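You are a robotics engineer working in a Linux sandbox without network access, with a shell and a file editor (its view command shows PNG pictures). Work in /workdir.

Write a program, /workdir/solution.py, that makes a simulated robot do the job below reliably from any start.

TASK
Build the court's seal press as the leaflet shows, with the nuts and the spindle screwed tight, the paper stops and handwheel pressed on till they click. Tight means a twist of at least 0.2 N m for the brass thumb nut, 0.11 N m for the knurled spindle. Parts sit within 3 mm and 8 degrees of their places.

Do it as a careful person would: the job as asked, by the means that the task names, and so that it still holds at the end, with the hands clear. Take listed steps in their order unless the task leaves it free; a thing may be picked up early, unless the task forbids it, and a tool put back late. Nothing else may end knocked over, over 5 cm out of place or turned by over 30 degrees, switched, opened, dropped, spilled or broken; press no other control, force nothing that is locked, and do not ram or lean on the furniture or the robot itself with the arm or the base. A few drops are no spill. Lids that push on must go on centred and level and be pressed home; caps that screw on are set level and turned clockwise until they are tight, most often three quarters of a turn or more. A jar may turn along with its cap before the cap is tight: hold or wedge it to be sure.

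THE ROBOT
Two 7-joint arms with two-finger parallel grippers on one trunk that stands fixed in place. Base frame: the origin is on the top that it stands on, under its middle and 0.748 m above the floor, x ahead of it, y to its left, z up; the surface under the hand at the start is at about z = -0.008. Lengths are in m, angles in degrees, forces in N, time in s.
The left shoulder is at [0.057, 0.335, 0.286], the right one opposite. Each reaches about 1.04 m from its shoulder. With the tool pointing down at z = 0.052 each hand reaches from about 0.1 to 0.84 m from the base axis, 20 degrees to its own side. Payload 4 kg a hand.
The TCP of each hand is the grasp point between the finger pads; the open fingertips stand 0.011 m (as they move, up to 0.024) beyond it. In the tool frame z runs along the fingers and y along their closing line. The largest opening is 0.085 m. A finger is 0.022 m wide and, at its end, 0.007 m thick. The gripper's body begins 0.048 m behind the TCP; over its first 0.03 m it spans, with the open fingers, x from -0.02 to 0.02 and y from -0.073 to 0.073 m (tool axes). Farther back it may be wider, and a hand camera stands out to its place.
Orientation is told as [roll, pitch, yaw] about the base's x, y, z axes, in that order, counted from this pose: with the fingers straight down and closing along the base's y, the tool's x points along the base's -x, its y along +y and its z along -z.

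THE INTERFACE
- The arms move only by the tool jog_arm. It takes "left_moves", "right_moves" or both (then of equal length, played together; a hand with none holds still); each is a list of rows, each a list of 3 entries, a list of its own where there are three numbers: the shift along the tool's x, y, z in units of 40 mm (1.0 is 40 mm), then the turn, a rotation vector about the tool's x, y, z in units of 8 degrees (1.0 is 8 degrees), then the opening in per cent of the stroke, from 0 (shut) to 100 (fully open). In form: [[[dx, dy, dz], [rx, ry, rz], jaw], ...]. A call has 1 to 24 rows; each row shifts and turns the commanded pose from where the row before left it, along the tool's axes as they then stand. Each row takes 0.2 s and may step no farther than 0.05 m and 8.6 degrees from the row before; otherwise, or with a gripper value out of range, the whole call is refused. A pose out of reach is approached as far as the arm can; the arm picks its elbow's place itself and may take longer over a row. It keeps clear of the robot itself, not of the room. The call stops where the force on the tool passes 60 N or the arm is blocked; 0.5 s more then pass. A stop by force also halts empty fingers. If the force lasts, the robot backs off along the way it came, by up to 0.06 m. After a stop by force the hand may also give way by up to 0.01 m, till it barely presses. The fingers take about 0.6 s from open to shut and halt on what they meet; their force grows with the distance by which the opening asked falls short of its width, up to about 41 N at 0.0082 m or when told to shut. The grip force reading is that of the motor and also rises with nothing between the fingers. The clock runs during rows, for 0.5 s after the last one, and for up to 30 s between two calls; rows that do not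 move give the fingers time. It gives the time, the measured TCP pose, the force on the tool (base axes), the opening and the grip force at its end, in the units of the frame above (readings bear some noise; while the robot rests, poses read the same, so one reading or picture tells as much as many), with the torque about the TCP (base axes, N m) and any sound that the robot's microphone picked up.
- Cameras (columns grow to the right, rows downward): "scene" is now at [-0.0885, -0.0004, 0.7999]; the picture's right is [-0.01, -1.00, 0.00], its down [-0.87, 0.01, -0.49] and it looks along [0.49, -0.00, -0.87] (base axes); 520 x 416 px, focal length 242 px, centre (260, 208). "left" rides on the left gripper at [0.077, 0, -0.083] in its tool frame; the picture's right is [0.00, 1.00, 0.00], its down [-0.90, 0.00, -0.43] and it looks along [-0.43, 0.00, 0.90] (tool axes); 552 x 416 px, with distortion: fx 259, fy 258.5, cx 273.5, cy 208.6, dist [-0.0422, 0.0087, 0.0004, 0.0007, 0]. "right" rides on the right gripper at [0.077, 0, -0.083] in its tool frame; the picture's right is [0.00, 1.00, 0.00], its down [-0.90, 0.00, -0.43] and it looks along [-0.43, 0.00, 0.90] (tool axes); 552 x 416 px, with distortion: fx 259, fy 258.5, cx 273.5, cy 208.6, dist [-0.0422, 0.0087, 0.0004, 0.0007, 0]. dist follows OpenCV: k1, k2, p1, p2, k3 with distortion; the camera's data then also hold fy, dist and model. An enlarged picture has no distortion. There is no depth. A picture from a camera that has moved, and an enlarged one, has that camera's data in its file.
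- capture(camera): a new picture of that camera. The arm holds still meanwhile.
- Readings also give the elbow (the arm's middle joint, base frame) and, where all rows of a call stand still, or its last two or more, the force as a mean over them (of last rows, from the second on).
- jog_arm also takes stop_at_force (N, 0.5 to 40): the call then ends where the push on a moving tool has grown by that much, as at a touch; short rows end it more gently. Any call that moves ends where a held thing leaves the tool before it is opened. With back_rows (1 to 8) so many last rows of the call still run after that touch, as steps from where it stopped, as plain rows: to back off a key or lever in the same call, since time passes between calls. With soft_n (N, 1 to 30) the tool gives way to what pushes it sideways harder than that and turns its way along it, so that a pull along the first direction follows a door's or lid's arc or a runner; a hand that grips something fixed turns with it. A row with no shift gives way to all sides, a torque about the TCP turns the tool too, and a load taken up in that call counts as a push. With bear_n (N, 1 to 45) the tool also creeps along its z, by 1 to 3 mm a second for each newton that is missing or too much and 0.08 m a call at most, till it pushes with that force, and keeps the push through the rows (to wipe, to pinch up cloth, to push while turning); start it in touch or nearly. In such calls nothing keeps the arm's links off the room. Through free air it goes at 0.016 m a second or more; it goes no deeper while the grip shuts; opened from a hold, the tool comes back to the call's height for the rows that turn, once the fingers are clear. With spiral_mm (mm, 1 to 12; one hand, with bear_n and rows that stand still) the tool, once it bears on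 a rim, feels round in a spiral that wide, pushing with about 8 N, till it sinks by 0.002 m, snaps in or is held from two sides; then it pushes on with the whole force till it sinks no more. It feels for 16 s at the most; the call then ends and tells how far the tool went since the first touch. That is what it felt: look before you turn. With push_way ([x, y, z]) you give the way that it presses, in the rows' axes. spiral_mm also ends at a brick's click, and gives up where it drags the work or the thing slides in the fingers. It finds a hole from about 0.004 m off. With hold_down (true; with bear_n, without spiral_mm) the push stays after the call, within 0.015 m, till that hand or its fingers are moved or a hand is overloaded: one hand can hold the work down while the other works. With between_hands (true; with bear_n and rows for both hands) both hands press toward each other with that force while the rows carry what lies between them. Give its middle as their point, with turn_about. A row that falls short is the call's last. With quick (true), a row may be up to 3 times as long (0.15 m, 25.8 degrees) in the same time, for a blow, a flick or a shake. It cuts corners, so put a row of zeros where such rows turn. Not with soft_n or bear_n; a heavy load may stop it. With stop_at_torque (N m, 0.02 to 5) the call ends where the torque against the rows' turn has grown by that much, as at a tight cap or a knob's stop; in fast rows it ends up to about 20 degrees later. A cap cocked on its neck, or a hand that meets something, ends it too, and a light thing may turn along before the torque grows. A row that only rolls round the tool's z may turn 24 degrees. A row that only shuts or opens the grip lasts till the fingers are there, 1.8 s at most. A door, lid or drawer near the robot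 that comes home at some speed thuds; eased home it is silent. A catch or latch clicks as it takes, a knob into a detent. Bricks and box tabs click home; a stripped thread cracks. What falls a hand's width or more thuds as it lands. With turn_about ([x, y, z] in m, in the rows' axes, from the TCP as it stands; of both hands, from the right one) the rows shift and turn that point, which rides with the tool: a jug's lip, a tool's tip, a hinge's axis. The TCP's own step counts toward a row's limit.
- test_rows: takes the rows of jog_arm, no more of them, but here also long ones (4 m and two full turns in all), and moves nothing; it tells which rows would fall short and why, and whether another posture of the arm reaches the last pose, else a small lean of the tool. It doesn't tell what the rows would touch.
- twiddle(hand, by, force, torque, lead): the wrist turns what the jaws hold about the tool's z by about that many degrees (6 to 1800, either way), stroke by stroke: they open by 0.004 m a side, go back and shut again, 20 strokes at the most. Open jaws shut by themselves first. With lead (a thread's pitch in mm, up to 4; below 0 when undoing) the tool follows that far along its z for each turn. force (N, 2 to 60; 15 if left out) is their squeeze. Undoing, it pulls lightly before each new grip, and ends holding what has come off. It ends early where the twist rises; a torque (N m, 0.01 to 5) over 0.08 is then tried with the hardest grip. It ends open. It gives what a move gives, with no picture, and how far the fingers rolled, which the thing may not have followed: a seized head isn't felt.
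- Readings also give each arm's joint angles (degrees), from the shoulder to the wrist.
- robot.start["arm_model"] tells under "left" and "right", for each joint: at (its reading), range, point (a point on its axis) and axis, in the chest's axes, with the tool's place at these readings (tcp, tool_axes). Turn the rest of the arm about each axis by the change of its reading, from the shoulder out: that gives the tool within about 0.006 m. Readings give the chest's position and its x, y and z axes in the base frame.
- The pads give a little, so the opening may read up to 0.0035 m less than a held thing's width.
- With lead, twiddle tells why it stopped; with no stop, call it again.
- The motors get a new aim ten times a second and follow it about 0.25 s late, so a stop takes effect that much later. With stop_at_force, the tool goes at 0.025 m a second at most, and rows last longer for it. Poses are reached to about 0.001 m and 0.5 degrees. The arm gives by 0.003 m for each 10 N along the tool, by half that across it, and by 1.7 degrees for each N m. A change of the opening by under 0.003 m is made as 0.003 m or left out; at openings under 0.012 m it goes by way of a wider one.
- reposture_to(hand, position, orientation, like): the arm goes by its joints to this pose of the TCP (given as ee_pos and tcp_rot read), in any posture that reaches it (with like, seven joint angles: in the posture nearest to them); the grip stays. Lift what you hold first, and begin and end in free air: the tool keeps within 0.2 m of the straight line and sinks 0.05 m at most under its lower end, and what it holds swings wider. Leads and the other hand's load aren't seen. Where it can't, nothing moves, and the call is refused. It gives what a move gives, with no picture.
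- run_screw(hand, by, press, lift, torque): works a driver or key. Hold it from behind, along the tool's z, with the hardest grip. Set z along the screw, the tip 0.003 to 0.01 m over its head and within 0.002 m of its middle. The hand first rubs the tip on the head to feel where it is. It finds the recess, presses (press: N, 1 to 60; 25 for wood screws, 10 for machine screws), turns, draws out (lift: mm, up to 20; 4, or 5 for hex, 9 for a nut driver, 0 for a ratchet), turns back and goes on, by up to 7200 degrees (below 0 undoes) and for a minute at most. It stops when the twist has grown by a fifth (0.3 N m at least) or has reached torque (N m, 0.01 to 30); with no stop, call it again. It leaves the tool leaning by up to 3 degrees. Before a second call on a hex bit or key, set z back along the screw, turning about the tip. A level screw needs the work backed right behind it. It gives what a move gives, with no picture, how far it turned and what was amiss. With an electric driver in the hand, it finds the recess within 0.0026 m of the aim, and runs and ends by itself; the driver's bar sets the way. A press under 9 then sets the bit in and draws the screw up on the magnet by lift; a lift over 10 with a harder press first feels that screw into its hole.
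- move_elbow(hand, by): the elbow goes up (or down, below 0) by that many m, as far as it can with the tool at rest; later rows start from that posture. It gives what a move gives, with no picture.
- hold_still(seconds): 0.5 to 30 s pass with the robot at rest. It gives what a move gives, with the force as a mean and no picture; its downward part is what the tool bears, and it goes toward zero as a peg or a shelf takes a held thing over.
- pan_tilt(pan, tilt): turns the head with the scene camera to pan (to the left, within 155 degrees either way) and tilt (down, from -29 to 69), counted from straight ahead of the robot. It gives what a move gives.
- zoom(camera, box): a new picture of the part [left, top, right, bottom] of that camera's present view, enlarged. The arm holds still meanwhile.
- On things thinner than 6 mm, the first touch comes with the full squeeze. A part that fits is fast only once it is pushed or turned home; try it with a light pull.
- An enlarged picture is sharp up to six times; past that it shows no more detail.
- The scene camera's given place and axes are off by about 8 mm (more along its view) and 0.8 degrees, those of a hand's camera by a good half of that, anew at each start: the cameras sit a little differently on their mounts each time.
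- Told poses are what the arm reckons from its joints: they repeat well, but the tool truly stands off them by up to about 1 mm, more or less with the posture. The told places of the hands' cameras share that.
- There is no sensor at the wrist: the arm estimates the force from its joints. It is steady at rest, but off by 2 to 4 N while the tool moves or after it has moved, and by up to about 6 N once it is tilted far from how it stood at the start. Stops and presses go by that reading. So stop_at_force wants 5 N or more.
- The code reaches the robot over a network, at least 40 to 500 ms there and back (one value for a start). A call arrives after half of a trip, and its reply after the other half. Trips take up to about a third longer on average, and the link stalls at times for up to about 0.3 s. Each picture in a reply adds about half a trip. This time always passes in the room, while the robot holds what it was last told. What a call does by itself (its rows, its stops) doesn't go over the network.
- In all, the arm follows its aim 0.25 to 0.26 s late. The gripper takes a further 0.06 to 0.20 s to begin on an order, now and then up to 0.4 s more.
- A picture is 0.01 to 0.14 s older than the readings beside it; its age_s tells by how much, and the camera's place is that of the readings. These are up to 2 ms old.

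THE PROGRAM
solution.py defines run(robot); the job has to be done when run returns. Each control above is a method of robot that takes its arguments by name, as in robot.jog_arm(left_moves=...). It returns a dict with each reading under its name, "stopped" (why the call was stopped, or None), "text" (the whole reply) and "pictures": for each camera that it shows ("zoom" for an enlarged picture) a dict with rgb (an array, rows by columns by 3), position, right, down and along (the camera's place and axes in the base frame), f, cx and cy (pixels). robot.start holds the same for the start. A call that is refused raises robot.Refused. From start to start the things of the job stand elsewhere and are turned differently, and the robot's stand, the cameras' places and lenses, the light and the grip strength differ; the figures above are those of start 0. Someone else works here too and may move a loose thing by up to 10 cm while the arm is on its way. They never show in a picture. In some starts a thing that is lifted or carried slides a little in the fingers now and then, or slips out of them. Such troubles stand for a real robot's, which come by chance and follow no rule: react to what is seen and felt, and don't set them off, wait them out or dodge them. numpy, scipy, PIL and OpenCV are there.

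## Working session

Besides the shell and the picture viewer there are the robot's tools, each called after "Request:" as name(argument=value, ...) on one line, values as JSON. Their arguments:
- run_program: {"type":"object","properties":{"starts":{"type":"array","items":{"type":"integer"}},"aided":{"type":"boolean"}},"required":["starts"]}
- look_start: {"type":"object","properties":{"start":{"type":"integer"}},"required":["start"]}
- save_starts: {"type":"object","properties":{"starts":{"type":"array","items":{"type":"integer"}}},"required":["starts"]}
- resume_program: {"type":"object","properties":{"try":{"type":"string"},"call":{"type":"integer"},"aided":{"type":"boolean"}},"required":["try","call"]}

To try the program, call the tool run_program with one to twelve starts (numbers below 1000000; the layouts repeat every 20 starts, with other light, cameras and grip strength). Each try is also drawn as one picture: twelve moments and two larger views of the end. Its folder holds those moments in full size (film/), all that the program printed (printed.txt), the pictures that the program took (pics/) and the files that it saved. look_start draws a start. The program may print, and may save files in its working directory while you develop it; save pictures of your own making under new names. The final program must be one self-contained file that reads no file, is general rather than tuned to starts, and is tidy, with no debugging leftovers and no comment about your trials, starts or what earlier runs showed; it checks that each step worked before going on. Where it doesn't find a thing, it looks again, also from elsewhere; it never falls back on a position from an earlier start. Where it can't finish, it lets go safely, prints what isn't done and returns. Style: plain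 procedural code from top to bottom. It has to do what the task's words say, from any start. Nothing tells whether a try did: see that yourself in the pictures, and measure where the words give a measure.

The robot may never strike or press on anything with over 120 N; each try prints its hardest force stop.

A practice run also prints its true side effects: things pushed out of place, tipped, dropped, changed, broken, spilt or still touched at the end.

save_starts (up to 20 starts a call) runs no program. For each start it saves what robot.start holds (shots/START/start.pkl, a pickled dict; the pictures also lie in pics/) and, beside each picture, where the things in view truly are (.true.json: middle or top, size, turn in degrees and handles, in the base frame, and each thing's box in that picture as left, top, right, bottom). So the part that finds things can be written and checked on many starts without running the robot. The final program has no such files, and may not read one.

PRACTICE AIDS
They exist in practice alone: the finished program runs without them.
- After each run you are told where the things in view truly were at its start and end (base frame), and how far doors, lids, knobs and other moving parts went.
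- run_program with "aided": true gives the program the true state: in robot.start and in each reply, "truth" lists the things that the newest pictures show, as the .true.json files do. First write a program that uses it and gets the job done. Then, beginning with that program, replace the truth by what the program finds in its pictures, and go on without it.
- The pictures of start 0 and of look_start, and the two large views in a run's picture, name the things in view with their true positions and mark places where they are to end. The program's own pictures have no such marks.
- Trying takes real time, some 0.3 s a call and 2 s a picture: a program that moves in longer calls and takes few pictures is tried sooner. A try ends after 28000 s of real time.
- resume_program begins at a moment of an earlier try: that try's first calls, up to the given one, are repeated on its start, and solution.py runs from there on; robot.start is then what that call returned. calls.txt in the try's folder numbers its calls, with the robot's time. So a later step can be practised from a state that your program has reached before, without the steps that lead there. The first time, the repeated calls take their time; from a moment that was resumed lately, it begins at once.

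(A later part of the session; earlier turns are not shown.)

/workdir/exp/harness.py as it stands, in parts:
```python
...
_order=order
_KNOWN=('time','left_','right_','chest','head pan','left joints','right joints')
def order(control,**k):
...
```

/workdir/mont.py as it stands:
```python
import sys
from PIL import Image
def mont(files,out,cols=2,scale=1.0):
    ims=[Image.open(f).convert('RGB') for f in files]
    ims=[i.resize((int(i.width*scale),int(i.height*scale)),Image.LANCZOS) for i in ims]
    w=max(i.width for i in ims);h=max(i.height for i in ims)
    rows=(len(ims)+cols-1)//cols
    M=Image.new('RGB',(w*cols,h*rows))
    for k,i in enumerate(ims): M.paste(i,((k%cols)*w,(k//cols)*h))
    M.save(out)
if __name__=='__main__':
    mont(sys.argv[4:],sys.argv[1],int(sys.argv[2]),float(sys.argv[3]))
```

Request:
run_program(starts=[0,5,17], aided=true)

```text
start 0: the program ran to its end; ended at 324 s after 164 calls; force stops 1, the hardest at 60 N; side effects: none; picture: runs/017_start0/film.png
truly, at the start (base frame, m): red counter die middle [0.275, 0.122, 0.008], turned 74.0 degrees; brass seal die middle [0.287, -0.15, 0.024], turned -83.0 degrees; steel guide bar middle [0.413, 0.218, 0.014], turned -83.0 degrees; green bridge middle [0.466, -0.147, 0.017], turned 101.0 degrees; long black pillar middle [0.238, 0.329, 0.02], turned 89.0 degrees; short brass pillar middle [0.413, 0.045, 0.014], turned -18.0 degrees; long black pillar middle [0.446, -0.279, 0.02], turned 117.0 degrees; short brass pillar middle [0.395, -0.206, 0.014], turned 174.0 degrees; brass thumb nut middle [0.387, 0.367, 0.002], turned 112.0 degrees; white paper stop middle [0.437, 0.296, 0.008], turned -84.0 degrees; brass thumb nut middle [0.351, -0.223,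 0.009], turned 174.0 degrees; white paper stop middle [0.344, -0.345, -0.002], turned 77.0 degrees; knurled spindle middle [0.371, 0.174, 0.015], turned 32.0 degrees; black handwheel middle [0.369, -0.125, 0.01], turned -83.0 degrees; seal press leaflet middle [0.585, 0.047, 0.125], turned -83.0 degrees; seal press base middle [0.332, 0.017, 0.055], turned -83.0 degrees
truly, at the end (base frame, m): red counter die middle [0.332, 0.016, 0.024], turned 39.0 degrees; brass seal die middle [0.287, -0.15, 0.024], turned -82.0 degrees; steel guide bar middle [0.413, 0.218, 0.014], turned -83.0 degrees; green bridge middle [0.466, -0.147, 0.017], turned 101.0 degrees; long black pillar middle [0.238, 0.329, 0.02], turned 89.0 degrees; short brass pillar middle [0.412, -0.014, 0.014], turned -8.0 degrees; long black pillar middle [0.446, -0.279, 0.02], turned 117.0 degrees; short brass pillar middle [0.395, -0.206, 0.014], turned 174.0 degrees; brass thumb nut middle [0.387, 0.367, 0.002], turned 112.0 degrees; white paper stop middle [0.361, 0.046, 0.022], turned -173.0 degrees; brass thumb nut middle [0.351, -0.223, 0.009], turned 174.0 degrees; knurled spindle middle [0.366, 0.183, 0.015], turned 122.0 degrees; black handwheel middle [0.369, -0.125, 0.01], turned -83.0 degrees; seal press base middle [0.332, 0.016, 0.055], turned -83.0 degrees; seal press board middle [0.347, 0.018, 0.01], turned -83.0 degrees; seal press leaflet middle [0.585, 0.047, 0.125], turned -83.0 degrees

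start 5: the program ran to its end; ended at 307 s after 144 calls; force stops 0; side effects: sp counter is still touched; picture: runs/017_start5/film.png
truly, at the start (base frame, m): red counter die middle [0.226, 0.059, 0.013], turned -68.0 degrees; brass seal die middle [0.423, -0.076, 0.029], turned 179.0 degrees; steel guide bar middle [0.424, 0.185, 0.019], turned -94.0 degrees; green bridge middle [0.398, -0.194, 0.022], turned -94.0 degrees; long black pillar middle [0.247, 0.296, 0.025], turned -74.0 degrees; short brass pillar middle [0.324, 0.171, 0.019], turned 82.0 degrees; long black pillar middle [0.348, -0.318, 0.025], turned 131.0 degrees; short brass pillar middle [0.46, -0.281, 0.006], turned 84.0 degrees; brass thumb nut middle [0.309, 0.306, 0.014], turned -17.0 degrees; white paper stop middle [0.353, 0.269, 0.013], turned 26.0 degrees; brass thumb nut middle [0.271, -0.319, 0.014], turned 158.0 degrees; white paper stop middle [0.337, -0.273, 0.013], turned 122.0 degrees; knurled spindle middle [0.226, -0.058, 0.02], turned -2.0 degrees; black handwheel middle [0.256, -0.164, 0.014], turned 52.0 degrees; seal press leaflet middle [0.56, -0.014, 0.129], turned -94.0 degrees; seal press base middle [0.306, 0.003, 0.06], turned -94.0 degrees
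truly, at the end (base frame, m): red counter die middle [0.306, 0.003, 0.031], turned -27.0 degrees; brass seal die middle [0.423, -0.076, 0.029], turned 179.0 degrees; steel guide bar middle [0.424, 0.185, 0.019], turned -94.0 degrees; green bridge middle [0.398, -0.194, 0.022], turned -94.0 degrees; long black pillar middle [0.247, 0.296, 0.025], turned -74.0 degrees; short brass pillar middle [0.324, 0.171, 0.019], turned 82.0 degrees; long black pillar middle [0.411, -0.296, 0.025], turned 130.0 degrees; short brass pillar middle [0.46, -0.281, 0.006], turned 84.0 degrees; brass thumb nut middle [0.309, 0.306, 0.014], turned -17.0 degrees; white paper stop middle [0.341, 0.026, 0.027], turned -78.0 degrees; brass thumb nut middle [0.271, -0.319, 0.014], turned 158.0 degrees; white paper stop middle [0.337, -0.026, 0.027], turned -168.0 degrees; knurled spindle middle [0.226, -0.069, 0.02], turned -92.0 degrees; black handwheel middle [0.256, -0.164, 0.014], turned 52.0 degrees; seal press base middle [0.306, 0.003, 0.06], turned -94.0 degrees; seal press board middle [0.321, 0.002, 0.015], turned -94.0 degrees

start 17: the program ran to its end; ended at 107 s after 55 calls; force stops 0; side effects: none; picture: runs/017_start17/film.png
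truly, at the start (base frame, m): red counter die middle [0.303, 0.279, 0.012], turned 116.0 degrees; brass seal die middle [0.44, 0.122, 0.029], turned -122.0 degrees; steel guide bar middle [0.441, 0.297, 0.018], turned -89.0 degrees; green bridge middle [0.448, -0.083, 0.022], turned -89.0 degrees; long black pillar middle [0.358, 0.352, 0.024], turned -11.0 degrees; short brass pillar middle [0.329, 0.205, 0.018], turned 165.0 degrees; long black pillar middle [0.363, -0.245, 0.005], turned 5.0 degrees; short brass pillar middle [0.471, -0.176, 0.018], turned -161.0 degrees; brass thumb nut middle [0.364, 0.445, 0.008], turned 148.0 degrees; white paper stop middle [0.306, 0.387, 0.013], turned 55.0 degrees; brass thumb nut middle [0.398, -0.117, 0.013], turned -92.0 degrees; white paper stop middle [0.308, -0.138, 0.013], turned -91.0 degrees; knurled spindle middle [0.455, 0.061, 0.019], turned 19.0 degrees; black handwheel middle [0.313, -0.062, 0.014], turned 127.0 degrees; seal press leaflet middle [0.594, 0.11, 0.129], turned -89.0 degrees; seal press base middle [0.34, 0.105, 0.059], turned -89.0 degrees
truly, at the end (base frame, m): red counter die middle [0.303, 0.279, 0.012], turned 116.0 degrees; brass seal die middle [0.44, 0.122, 0.029], turned -122.0 degrees; steel guide bar middle [0.441, 0.297, 0.018], turned -89.0 degrees; green bridge middle [0.448, -0.083, 0.022], turned -89.0 degrees; long black pillar middle [0.358, 0.352, 0.024], turned -11.0 degrees; short brass pillar middle [0.329, 0.205, 0.018], turned 165.0 degrees; long black pillar middle [0.363, -0.245, 0.005], turned 5.0 degrees; short brass pillar middle [0.471, -0.176, 0.018], turned -161.0 degrees; brass thumb nut middle [0.364, 0.445, 0.008], turned 148.0 degrees; white paper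 stop middle [0.344, 0.325, 0.013], turned 158.0 degrees; brass thumb nut middle [0.398, -0.117, 0.013], turned -92.0 degrees; white paper stop middle [0.31, -0.138, 0.013], turned -2.0 degrees; knurled spindle middle [0.452, 0.071, 0.019], turned 109.0 degrees; black handwheel middle [0.313, -0.062, 0.014], turned 127.0 degrees; seal press base middle [0.34, 0.105, 0.059], turned -89.0 degrees; seal press board middle [0.355, 0.106, 0.014], turned -89.0 degrees
```

```bash
cd /workdir; cat > o.sh <<'E'
#!/bin/bash
grep -v "\] \(left\|right\) \(press\|mount\)\|unwind\|CHECKPOINT lined\|^  File\|^    " $1/out.txt | sed "s/'cost': \([0-9]*\.[0-9][0-9]\)[0-9]*/\1/; s/'[a-z]*': //g; s/  */ /g; s/\(\.[0-9]\)\(99999\|00000\)[0-9]*/\1/g; s/\[ /[/g"
E
chmod +x o.sh; ./o.sh runs/017_start0;  for s in 5 17; do ./o.sh runs/017_start$s | tail -8; done; grep -h ">>" runs/017_start*/log.txt | sed 's/ sw=.*>>/ >>/' | cut -c1-420 | tail -20
```

```text
[42 82s] CHECKPOINT paper stop
[48 82s] survey 0.73 [-1.54 -5.16 7.48 -0.67 0.06 0.01]
[52 115s] inspect left paper stop 0.28 lean 90.2 moved [-0.1 0.53 1.47] settle [0. 0. 1.47] TRUE err [0.6 0.2 0.9] tilt 90
[52 115s] grasp {1.60, 'left', 'pass on', 13.0, 25.0} [1. -0. -0. 11. 0. 19.1] tilt 0
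[55 124s] last look 0.64 [-0.07 0.28 -0. -0. -0. -0.26]
[59 130s] hold 0.57 0.31 [0.37 0.06 0.8 0. 1.49 0.04] o 12.9 TRUE err [-0.3 0.7 -0.4] tilt 90
[61 134s] hold 0.58 0.39 [-0.19 -0.01 0.13 0. -0.04 0.05] o 12.9 TRUE err [0.5 0.8 -0.5] tilt 70
[64 142s] passing 0.55 [-0.88 0.07 -0.28 0.65 0.19 0.04] TRUE err [-0.5 0.3 -0.3] tilt 70
[70 153s] hold 0.49 0.23 [0.07 -0.07 0.13 -0.06 -0.13 -0. ] o 12.9 TRUE err [-0.9 0. -0.4] tilt 70
[73 159s] press right 0.7 [-0.21 -0.15 -0.1 -0. 0. 0. ]
[74 159s] hold 0.36 0.07 [-0.1 -0. 0.4 -0.05 -1.6 -0. ] o 12.9 TRUE err [-0.8 -1.2 -0.7] tilt 1
[77 170s] at 13.81 [-0.7 -0.4 1.1]
[80 173s] seat paper stop 0.64 [0.17 -0.04 -0.07 0.07 -0.43 0. ] TRUE err [-1. -0.6 -1.1] tilt 0
[80 173s] CHECKPOINT paper stop
[87 177s] survey 0.72 [-0.23 -0.08 -0.1 -0.04 0.01 -0.01]
[87 177s] lost brass pillar 0.0 0.59
[87 177s] lost spindle 0.06 0.32
[91 193s] inspect right paper stop 0.49 lean 89.2 moved [-0.85 0.95 0.66] settle [0. 0. 0.76] TRUE err [-1.7 -0.2 0. ] tilt 90
[91 193s] grasp {1.59, 'right', 'pass on', 6.0, 18.0} [-0.99 -0. 0.13 -20.88 0. 22.74] tilt 8
[94 200s] last look 0.71 [-0. 0.03 -0. -0. -0. -0.39]
[98 205s] hold 0.57 0.24 [-0.09 -0.03 0.1 -0. 0.12 -0.01] o 5.8 TRUE err [-1.5 -0.2 -0.2] tilt 90
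[100 210s] hold 0.6 0.24 [0.04 0.01 0.05 0. -0.42 0.01] o 5.8 TRUE err [-0.8 -0.9 -1.1] tilt 48
[103 218s] passing 0.59 [1.09 -0.28 0.72 0.07 -0.05 0.06] TRUE err [0.2 -0.9 -0.3] tilt 48
[109 230s] hold 0.49 0.23 [-0.06 -0.04 0.24 -0.08 0.43 0. ] o 12.9 TRUE err [0.2 -0.4 -0.1] tilt 48
[113 240s] press left 0.74 [0.69 1.22 0.34 -0. -0. -0.09]
[114 240s] hold 0.47 0.09 [0.04 -0. 0.19 -0.02 -0.77 -0. ] o 12.9 TRUE err [0.5 0.6 -0.7] tilt 1
[117 249s] at 19.04 [-0.7 -0.1 26.1]
[120 252s] seat paper stop 0.6 [0.12 0.22 0.32 -0.02 0.23 0. ] TRUE err [-0.2 -0.1 -0.8] tilt 0
[120 252s] CHECKPOINT counter die
[127 257s] survey 0.7 [0.68 1.16 0.37 0.04 0.01 -0.08]
[131 269s] inspect left counter die 0.53 lean 0.3 moved [0.54 0.76 1.16] settle [0. 0. 0.92] TRUE err [0.1 0.5 0.2] tilt 0
[131 269s] grasp {0.87, 'left', 'ready', 38.0, 50.0} [-0. -0. -1. -0. 0. 22.88] tilt 0
[134 275s] last look 0.75 [-0.36 -0.01 -0.03 -0. -0. -0. ]
[138 281s] hold 0.63 0.44 [-0.37 0.04 1.35 -0.03 -0.08 -0. ] o 37.6 TRUE err [-0.7 0.7 -0. ] tilt 0
[141 287s] press left 0.74 [-0.11 -0.29 0.51 -0. -0. 0.11]
[142 287s] hold 0.66 0.33 [0.12 -0.01 -0.16 0.01 -0.21 0. ] o 37.4 TRUE err [0.5 0. 0.1] tilt 0
[144 291s] slid 0.58 [-1.3 1.7 3.7]
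[147 294s] seat counter die 0.63 [-0.33 0.48 -0.01 0.33 0.81 0. ] TRUE err [-0.1 0.6 -0.2] tilt 0
[147 294s] CHECKPOINT seal die
[154 298s] survey 0.7 [-0.14 -0.27 0.49 -0.01 -0.01 0.1 ]
[158 310s] inspect right seal die 0.6 lean 0.5 moved [-0.51 0.36 1.46] settle [0. 0. 0.71] TRUE err [-1.1 -0.5 1. ] tilt 0
[158 310s] grasp {0.39, 'right', 'ready', 12.0, 24.0} [-0. -0. -1. 0. 0. 45.] tilt 0
[161 317s] last look 0.69 [0.07 -0.05 -0.02 -0.01 0.02 -0. ]
[164 324s] short right [0.3 0.1 -29.9 0.1 -0.1 0.1] stopped in row 5 (right hand): the held thing left the tool; the commanded pose is now the measured one
[164 324s] Traceback (most recent call last):
<run_path>.Failed: the right hand fell short: stopped in row 5 (right hand): the held thing left the tool; the commanded pose is now the measured one

[134 290s] last look 0.62 [-0.13 0.05 -0.04 0.01 -0.01 -0. ]
[138 296s] hold 0.69 0.31 [-1.48 0.02 1.37 0. -0.05 0. ] o 38.0 TRUE err [-0.5 -0.6 -0.8] tilt 0
[141 302s] press right 0.82 [0.1 -0.14 -0.22 -0. 0. 0.04]
[142 302s] hold 0.65 0.37 [0.26 0.03 -0.19 -0.02 0.02 -0. ] o 38.0 TRUE err [-0. -0.2 -0. ] tilt 0
[144 307s] slid 2.7 [-1.1 -0.6 6.3]
[144 307s] Traceback (most recent call last):
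<run_path>.Failed: the counter die does not go down

[42 75s] CHECKPOINT paper stop
[48 75s] survey 0.75 [-13.61 -7.77 1.1 -0.35 0.61 -0.86]
[52 102s] inspect left paper stop 0.34 lean 89.5 moved [-0.11 0.01 0.11] settle [0. 0. 0.11] TRUE err [-0.1 0.2 -0.6] tilt 90
[52 102s] grasp {1.72, 'left', 'pass on', 6.0, 18.0} [0.97 0. -0.26 22.52 0. 14.84] tilt 15
[55 107s] last look 0.08 [1.01 -0.29 -0. 0. -0. -0.5 ]
[55 107s] Traceback (most recent call last):
<run_path>.Failed: the paper stop has moved

133 t=275.2 jog_arm {'left_moves': 4} | l [275.3 122.3  49.5] [0.1, -0.1, 134.7] F[-0.6, 1.2, 1.4] M[-0.31, -0.35, -0.12] o=50.3 g=0.0 >> stops so far: 1, the hardest at 60 N
135 t=277.3 jog_arm {'left_moves': 4, 'stop_at_force': 10} | l [274.5 123.   31.6] [0.1, -0.1, 135.2] F[-1.7, 0.5, 1.3] M[-0.21, -0.35, -0.14] o=50.3 g=0.0 >> stops so far: 1, the hardest at 60 N
136 t=279.1 jog_arm {'left_moves': 1} | l [274.8 122.1  31.8] [0.1, 0.0, 135.2] F[-2.4, 1.1, 1.2] M[-0.33, -0.38, -0.15] o=37.7 g=40.4 >> stops so far: 1, the hardest at 60 N
137 t=281.3 jog_arm {'left_moves': 7} | l [274.9 123.   74.3] [0.1, 0.0, 135.2] F[-0.2, 0.0, 0.6] M[-0.09, -0.05, -0.13] o=37.7 g=40.2 >> stops so far: 1, the hardest at 60 N
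139 t=285.5 jog_arm {'left_moves': 14} | l [331.7  16.2  88. ] [0.0, 0.1, 96.9] F[0.5, 0.0, 1.9] M[0.03, -0.07, -0.12] o=37.4 g=40.7 >> stops so far: 1, the hardest at 60 N
140 t=287.1 jog_arm {'left_moves': 4} | l [331.5  16.5  62.2] [-0.1, 0.1, 96.9] F[0.0, -0.7, 1.3] M[0.14, -0.1, -0.18] o=37.4 g=40.8 >> stops so far: 1, the hardest at 60 N
143 t=289.6 jog_arm {'left_moves': 4} | l [331.8  16.5  54.9] [-0.1, 0.1, 96.9] F[0.3, -0.2, 0.3] M[-0.05, -0.16, 0.01] o=37.4 g=41.1 >> stops so far: 1, the hardest at 60 N
144 t=291.0 jog_arm {'left_moves': 3, 'stop_at_force': 8} | l [332.1  16.2  48.4] [0.0, 0.1, 96.9] F[-1.3, 1.7, 3.7] M[-0.28, -0.28, -0.18] o=37.4 g=41.3 >> stops so far: 1, the hardest at 60 N
145 t=292.2 jog_arm {'left_moves': 1} | l [332.3  16.3  47.1] [0.0, 0.4, 96.8] F[0.4, 1.4, 1.5] M[-0.26, -0.18, -0.17] o=45.9 g=0.0 >> stops so far: 1, the hardest at 60 N
146 t=293.9 jog_arm {'left_moves': 5} | l [331.8  16.1  82.6] [0.0, 0.4, 96.9] F[-1.5, -0.8, 0.7] M[-0.01, -0.35, -0.16] o=45.9 g=0.0 >> stops so far: 1, the hardest at 60 N
148 t=298.2 jog_arm {'left_moves': 15} | l [450.1 384.9 330.1] [0.2, 0.2, 149.9] F[-1.8, -0.2, -0.8] M[-0.08, -0.55, -0.12] o=45.9 g=0.0 >> stops so far: 1, the hardest at 60 N
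155 t=305.8 jog_arm {'right_moves': 12} | r [ 286.7 -150.4  115.1] [0.0, 0.1, -140.3] F[1.1, -1.4, 0.3] M[0.24, 0.04, -0.11] o=85.1 g=0.1 >> stops so far: 1, the hardest at 60 N
157 t=310.0 jog_arm {'right_moves': 14} | r [ 287.1 -150.2  115.2] [0.2, -0.2, -60.0] F[-0.9, 0.2, -1.1] M[0.1, -0.1, 0.05] o=85.1 g=0.1 >> stops so far: 1, the hardest at 60 N
159 t=315.7 jog_arm {'right_moves': 14} | r [ 286.4 -150.3  142.6] [0.0, 0.2, -134.9] F[-0.1, -0.3, -0.1] M[0.07, 0.02, -0.06] o=24.4 g=0.0 >> stops so far: 1, the hardest at 60 N
160 t=317.3 jog_arm {'right_moves': 4} | r [ 285.8 -150.4  103.1] [0.0, 0.0, -134.9] F[-0.5, -1.4, 0.6] M[0.14, 0.03, -0.08] o=24.4 g=0.1 >> stops so far: 1, the hardest at 60 N
162 t=320.7 jog_arm {'right_moves': 11, 'stop_at_force': 10} | r [ 286.1 -150.4   52. ] [0.0, 0.0, -134.9] F[1.3, -0.8, 0.5] M[0.04, 0.04, -0.03] o=24.4 g=0.0 >> stops so far: 1, the hardest at 60 N
163 t=322.1 jog_arm {'right_moves': 1} | r [ 285.8 -150.5   51.9] [-0.1, 0.0, -134.9] F[1.0, -0.7, 0.9] M[0.07, 0.05, -0.08] o=11.8 g=40.3 >> stops so far: 1, the hardest at 60 N
164 t=323.7 jog_arm {'right_moves': 10} | r [ 286.2 -150.6   98. ] [0.0, 0.1, -134.9] F[-0.5, -0.3, -1.2] M[0.04, -0.12, 0.14] o=0.0 g=29.9 >> stops so far: 1, the hardest at 60 N / stopped in row 5 (right hand): the held thing left the tool; the commanded pose is now the measured one
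78 t=176.7 jog_arm {'right_moves': 10, 'bear_n': 35, 'spiral_mm': 3} | r [340.3  25.4  51.8] [0.0, 1.6, -78.8] F[0.4, 1.2, 0.7] M[-0.2, 0.09, 0.13] o=12.7 g=45.5 >> the right tool went since the first touch: [0.0, 0.0002, -0.0063] / heard: snap / stopped in row 10 (right hand): it sank and bears again, or is held from two sides; the commanded pose is now the measured one
117 t=257.4 jog_arm {'left_moves': 10, 'bear_n': 35, 'spiral_mm': 3} | l [337.4 -25.3  57. ] [-0.2, 1.2, 175.9] F[0.1, 0.4, 0.7] M[0.02, -0.08, 0.04] o=12.7 g=45.7 >> the left tool went since the first touch: [0.0004, 0.0001, -0.005] / heard: snap / stopped in row 10 (left hand): it sank and bears again, or is held from two sides; the commanded pose is now the measured one
```

```bash
cd /workdir && sed -i "s/'left joints','right joints')/'left joints','right joints','stops so far')/" exp/harness.py; grep -h -B2 -A2 "spiral" runs/017_start0/log.txt runs/017_start5/log.txt | sed 's/ sw=.*e=[^]]*]//' | cut -c1-520; python mont.py v/a.png 4 0.7 runs/017_start0/k0{080,120,138,141,142,147,158,161}a.jpg runs/017_start5/k0{134,138,141,142}a.jpg
```

```text
   # CHECKPOINT lined
76 t=162.9 jog_arm {'right_moves': 2} | r [359.9  45.3  63.3] [-0.4, 1.6, -172.9] F[0.4, -1.2, 0.7] M[0.25, -0.09, -0.15] o=12.9 g=40.7
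77 t=170.0 jog_arm {'right_moves': 10, 'bear_n': 35, 'spiral_mm': 3} | r [360.7  45.2  41.8] [-0.1, 1.5, -173.3] F[-0.7, -0.4, 1.1] M[0.15, -0.03, 0.17] o=12.9 g=40.5 >> the right tool went since the first touch: [-0.0001, -0.0005, -0.0204] / heard: snap / stops so far: 1, the hardest at 60 N / stopped in row 10 (right hand): the force on the tool passed its limit at 60 N (the readings are from after the stop); the commanded pose is now the measured one
   # at 13.81 [-0.7 -0.4  1.1]
78 t=171.2 jog_arm {'right_moves': 1} | r [360.6  45.2  41.7] [0.0, 1.5, -173.3] F[-0.5, -0.9, 0.7] M[0.13, -0.04, 0.14] o=21.1 g=0.1 >> stops so far: 1, the hardest at 60 N
--
   # CHECKPOINT lined
116 t=243.6 jog_arm {'left_moves': 2} | l [368.2  -5.5  58.8] [0.0, 0.3, 81.9] F[1.1, 0.6, 0.8] M[0.03, 0.0, -0.07] o=12.9 g=40.3 >> stops so far: 1, the hardest at 60 N
117 t=249.2 jog_arm {'left_moves': 10, 'bear_n': 35, 'spiral_mm': 3} | l [368.2  -5.3  42.2] [0.0, 0.1, 82.0] F[-0.7, -0.1, 26.1] M[0.04, -0.24, -0.05] o=12.9 g=41.1 >> the left tool went since the first touch: [-0.0004, 0.0004, -0.0155] / heard: snap / stops so far: 1, the hardest at 60 N / stopped in row 10 (left hand): it sank and bears again, or is held from two sides; the commanded pose is now the measured one
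   # at 19.04 [-0.7 -0.1 26.1]
118 t=250.4 jog_arm {'left_moves': 1} | l [368.6  -5.5  42.4] [-0.1, 0.1, 81.9] F[-0.1, -0.2, 2.0] M[-0.22, -0.42, -0.09] o=21.5 g=0.1 >> stops so far: 1, the hardest at 60 N
--
   # CHECKPOINT lined
77 t=172.7 jog_arm {'right_moves': 2} | r [339.7  25.1  63.3] [-0.1, 1.7, -78.9] F[-0.4, 0.4, 0.5] M[-0.09, -0.01, 0.09] o=12.7 g=45.8
78 t=176.7 jog_arm {'right_moves': 10, 'bear_n': 35, 'spiral_mm': 3} | r [340.3  25.4  51.8] [0.0, 1.6, -78.8] F[0.4, 1.2, 0.7] M[-0.2, 0.09, 0.13] o=12.7 g=45.5 >> the right tool went since the first touch: [0.0, 0.0002, -0.0063] / heard: snap / stopped in row 10 (right hand): it sank and bears again, or is held from two sides; the commanded pose is now the measured one
   # at 24.11 [0.4 1.2 0.7]
79 t=178.1 jog_arm {'right_moves': 1} | r [340.5  25.5  52.9] [0.0, 1.6, -78.8] F[-1.4, 2.0, -0.1] M[-0.34, -0.16, 0.1] o=21.3 g=0.0
--
   # CHECKPOINT lined
116 t=253.2 jog_arm {'left_moves': 2} | l [336.4 -25.7  66.3] [-0.2, 1.2, 175.9] F[0.8, -0.5, 2.0] M[0.22, 0.05, -0.02] o=12.7 g=46.4
117 t=257.4 jog_arm {'left_moves': 10, 'bear_n': 35, 'spiral_mm': 3} | l [337.4 -25.3  57. ] [-0.2, 1.2, 175.9] F[0.1, 0.4, 0.7] M[0.02, -0.08, 0.04] o=12.7 g=45.7 >> the left tool went since the first touch: [0.0004, 0.0001, -0.005] / heard: snap / stopped in row 10 (left hand): it sank and bears again, or is held from two sides; the commanded pose is now the measured one
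   # at 26.3 [0.1 0.4 0.7]
118 t=258.7 jog_arm {'left_moves': 1} | l [337.4 -25.3  56.9] [-0.2, 1.2, 175.9] F[0.0, -0.3, 0.2] M[0.02, -0.11, 0.02] o=21.3 g=0.0
```

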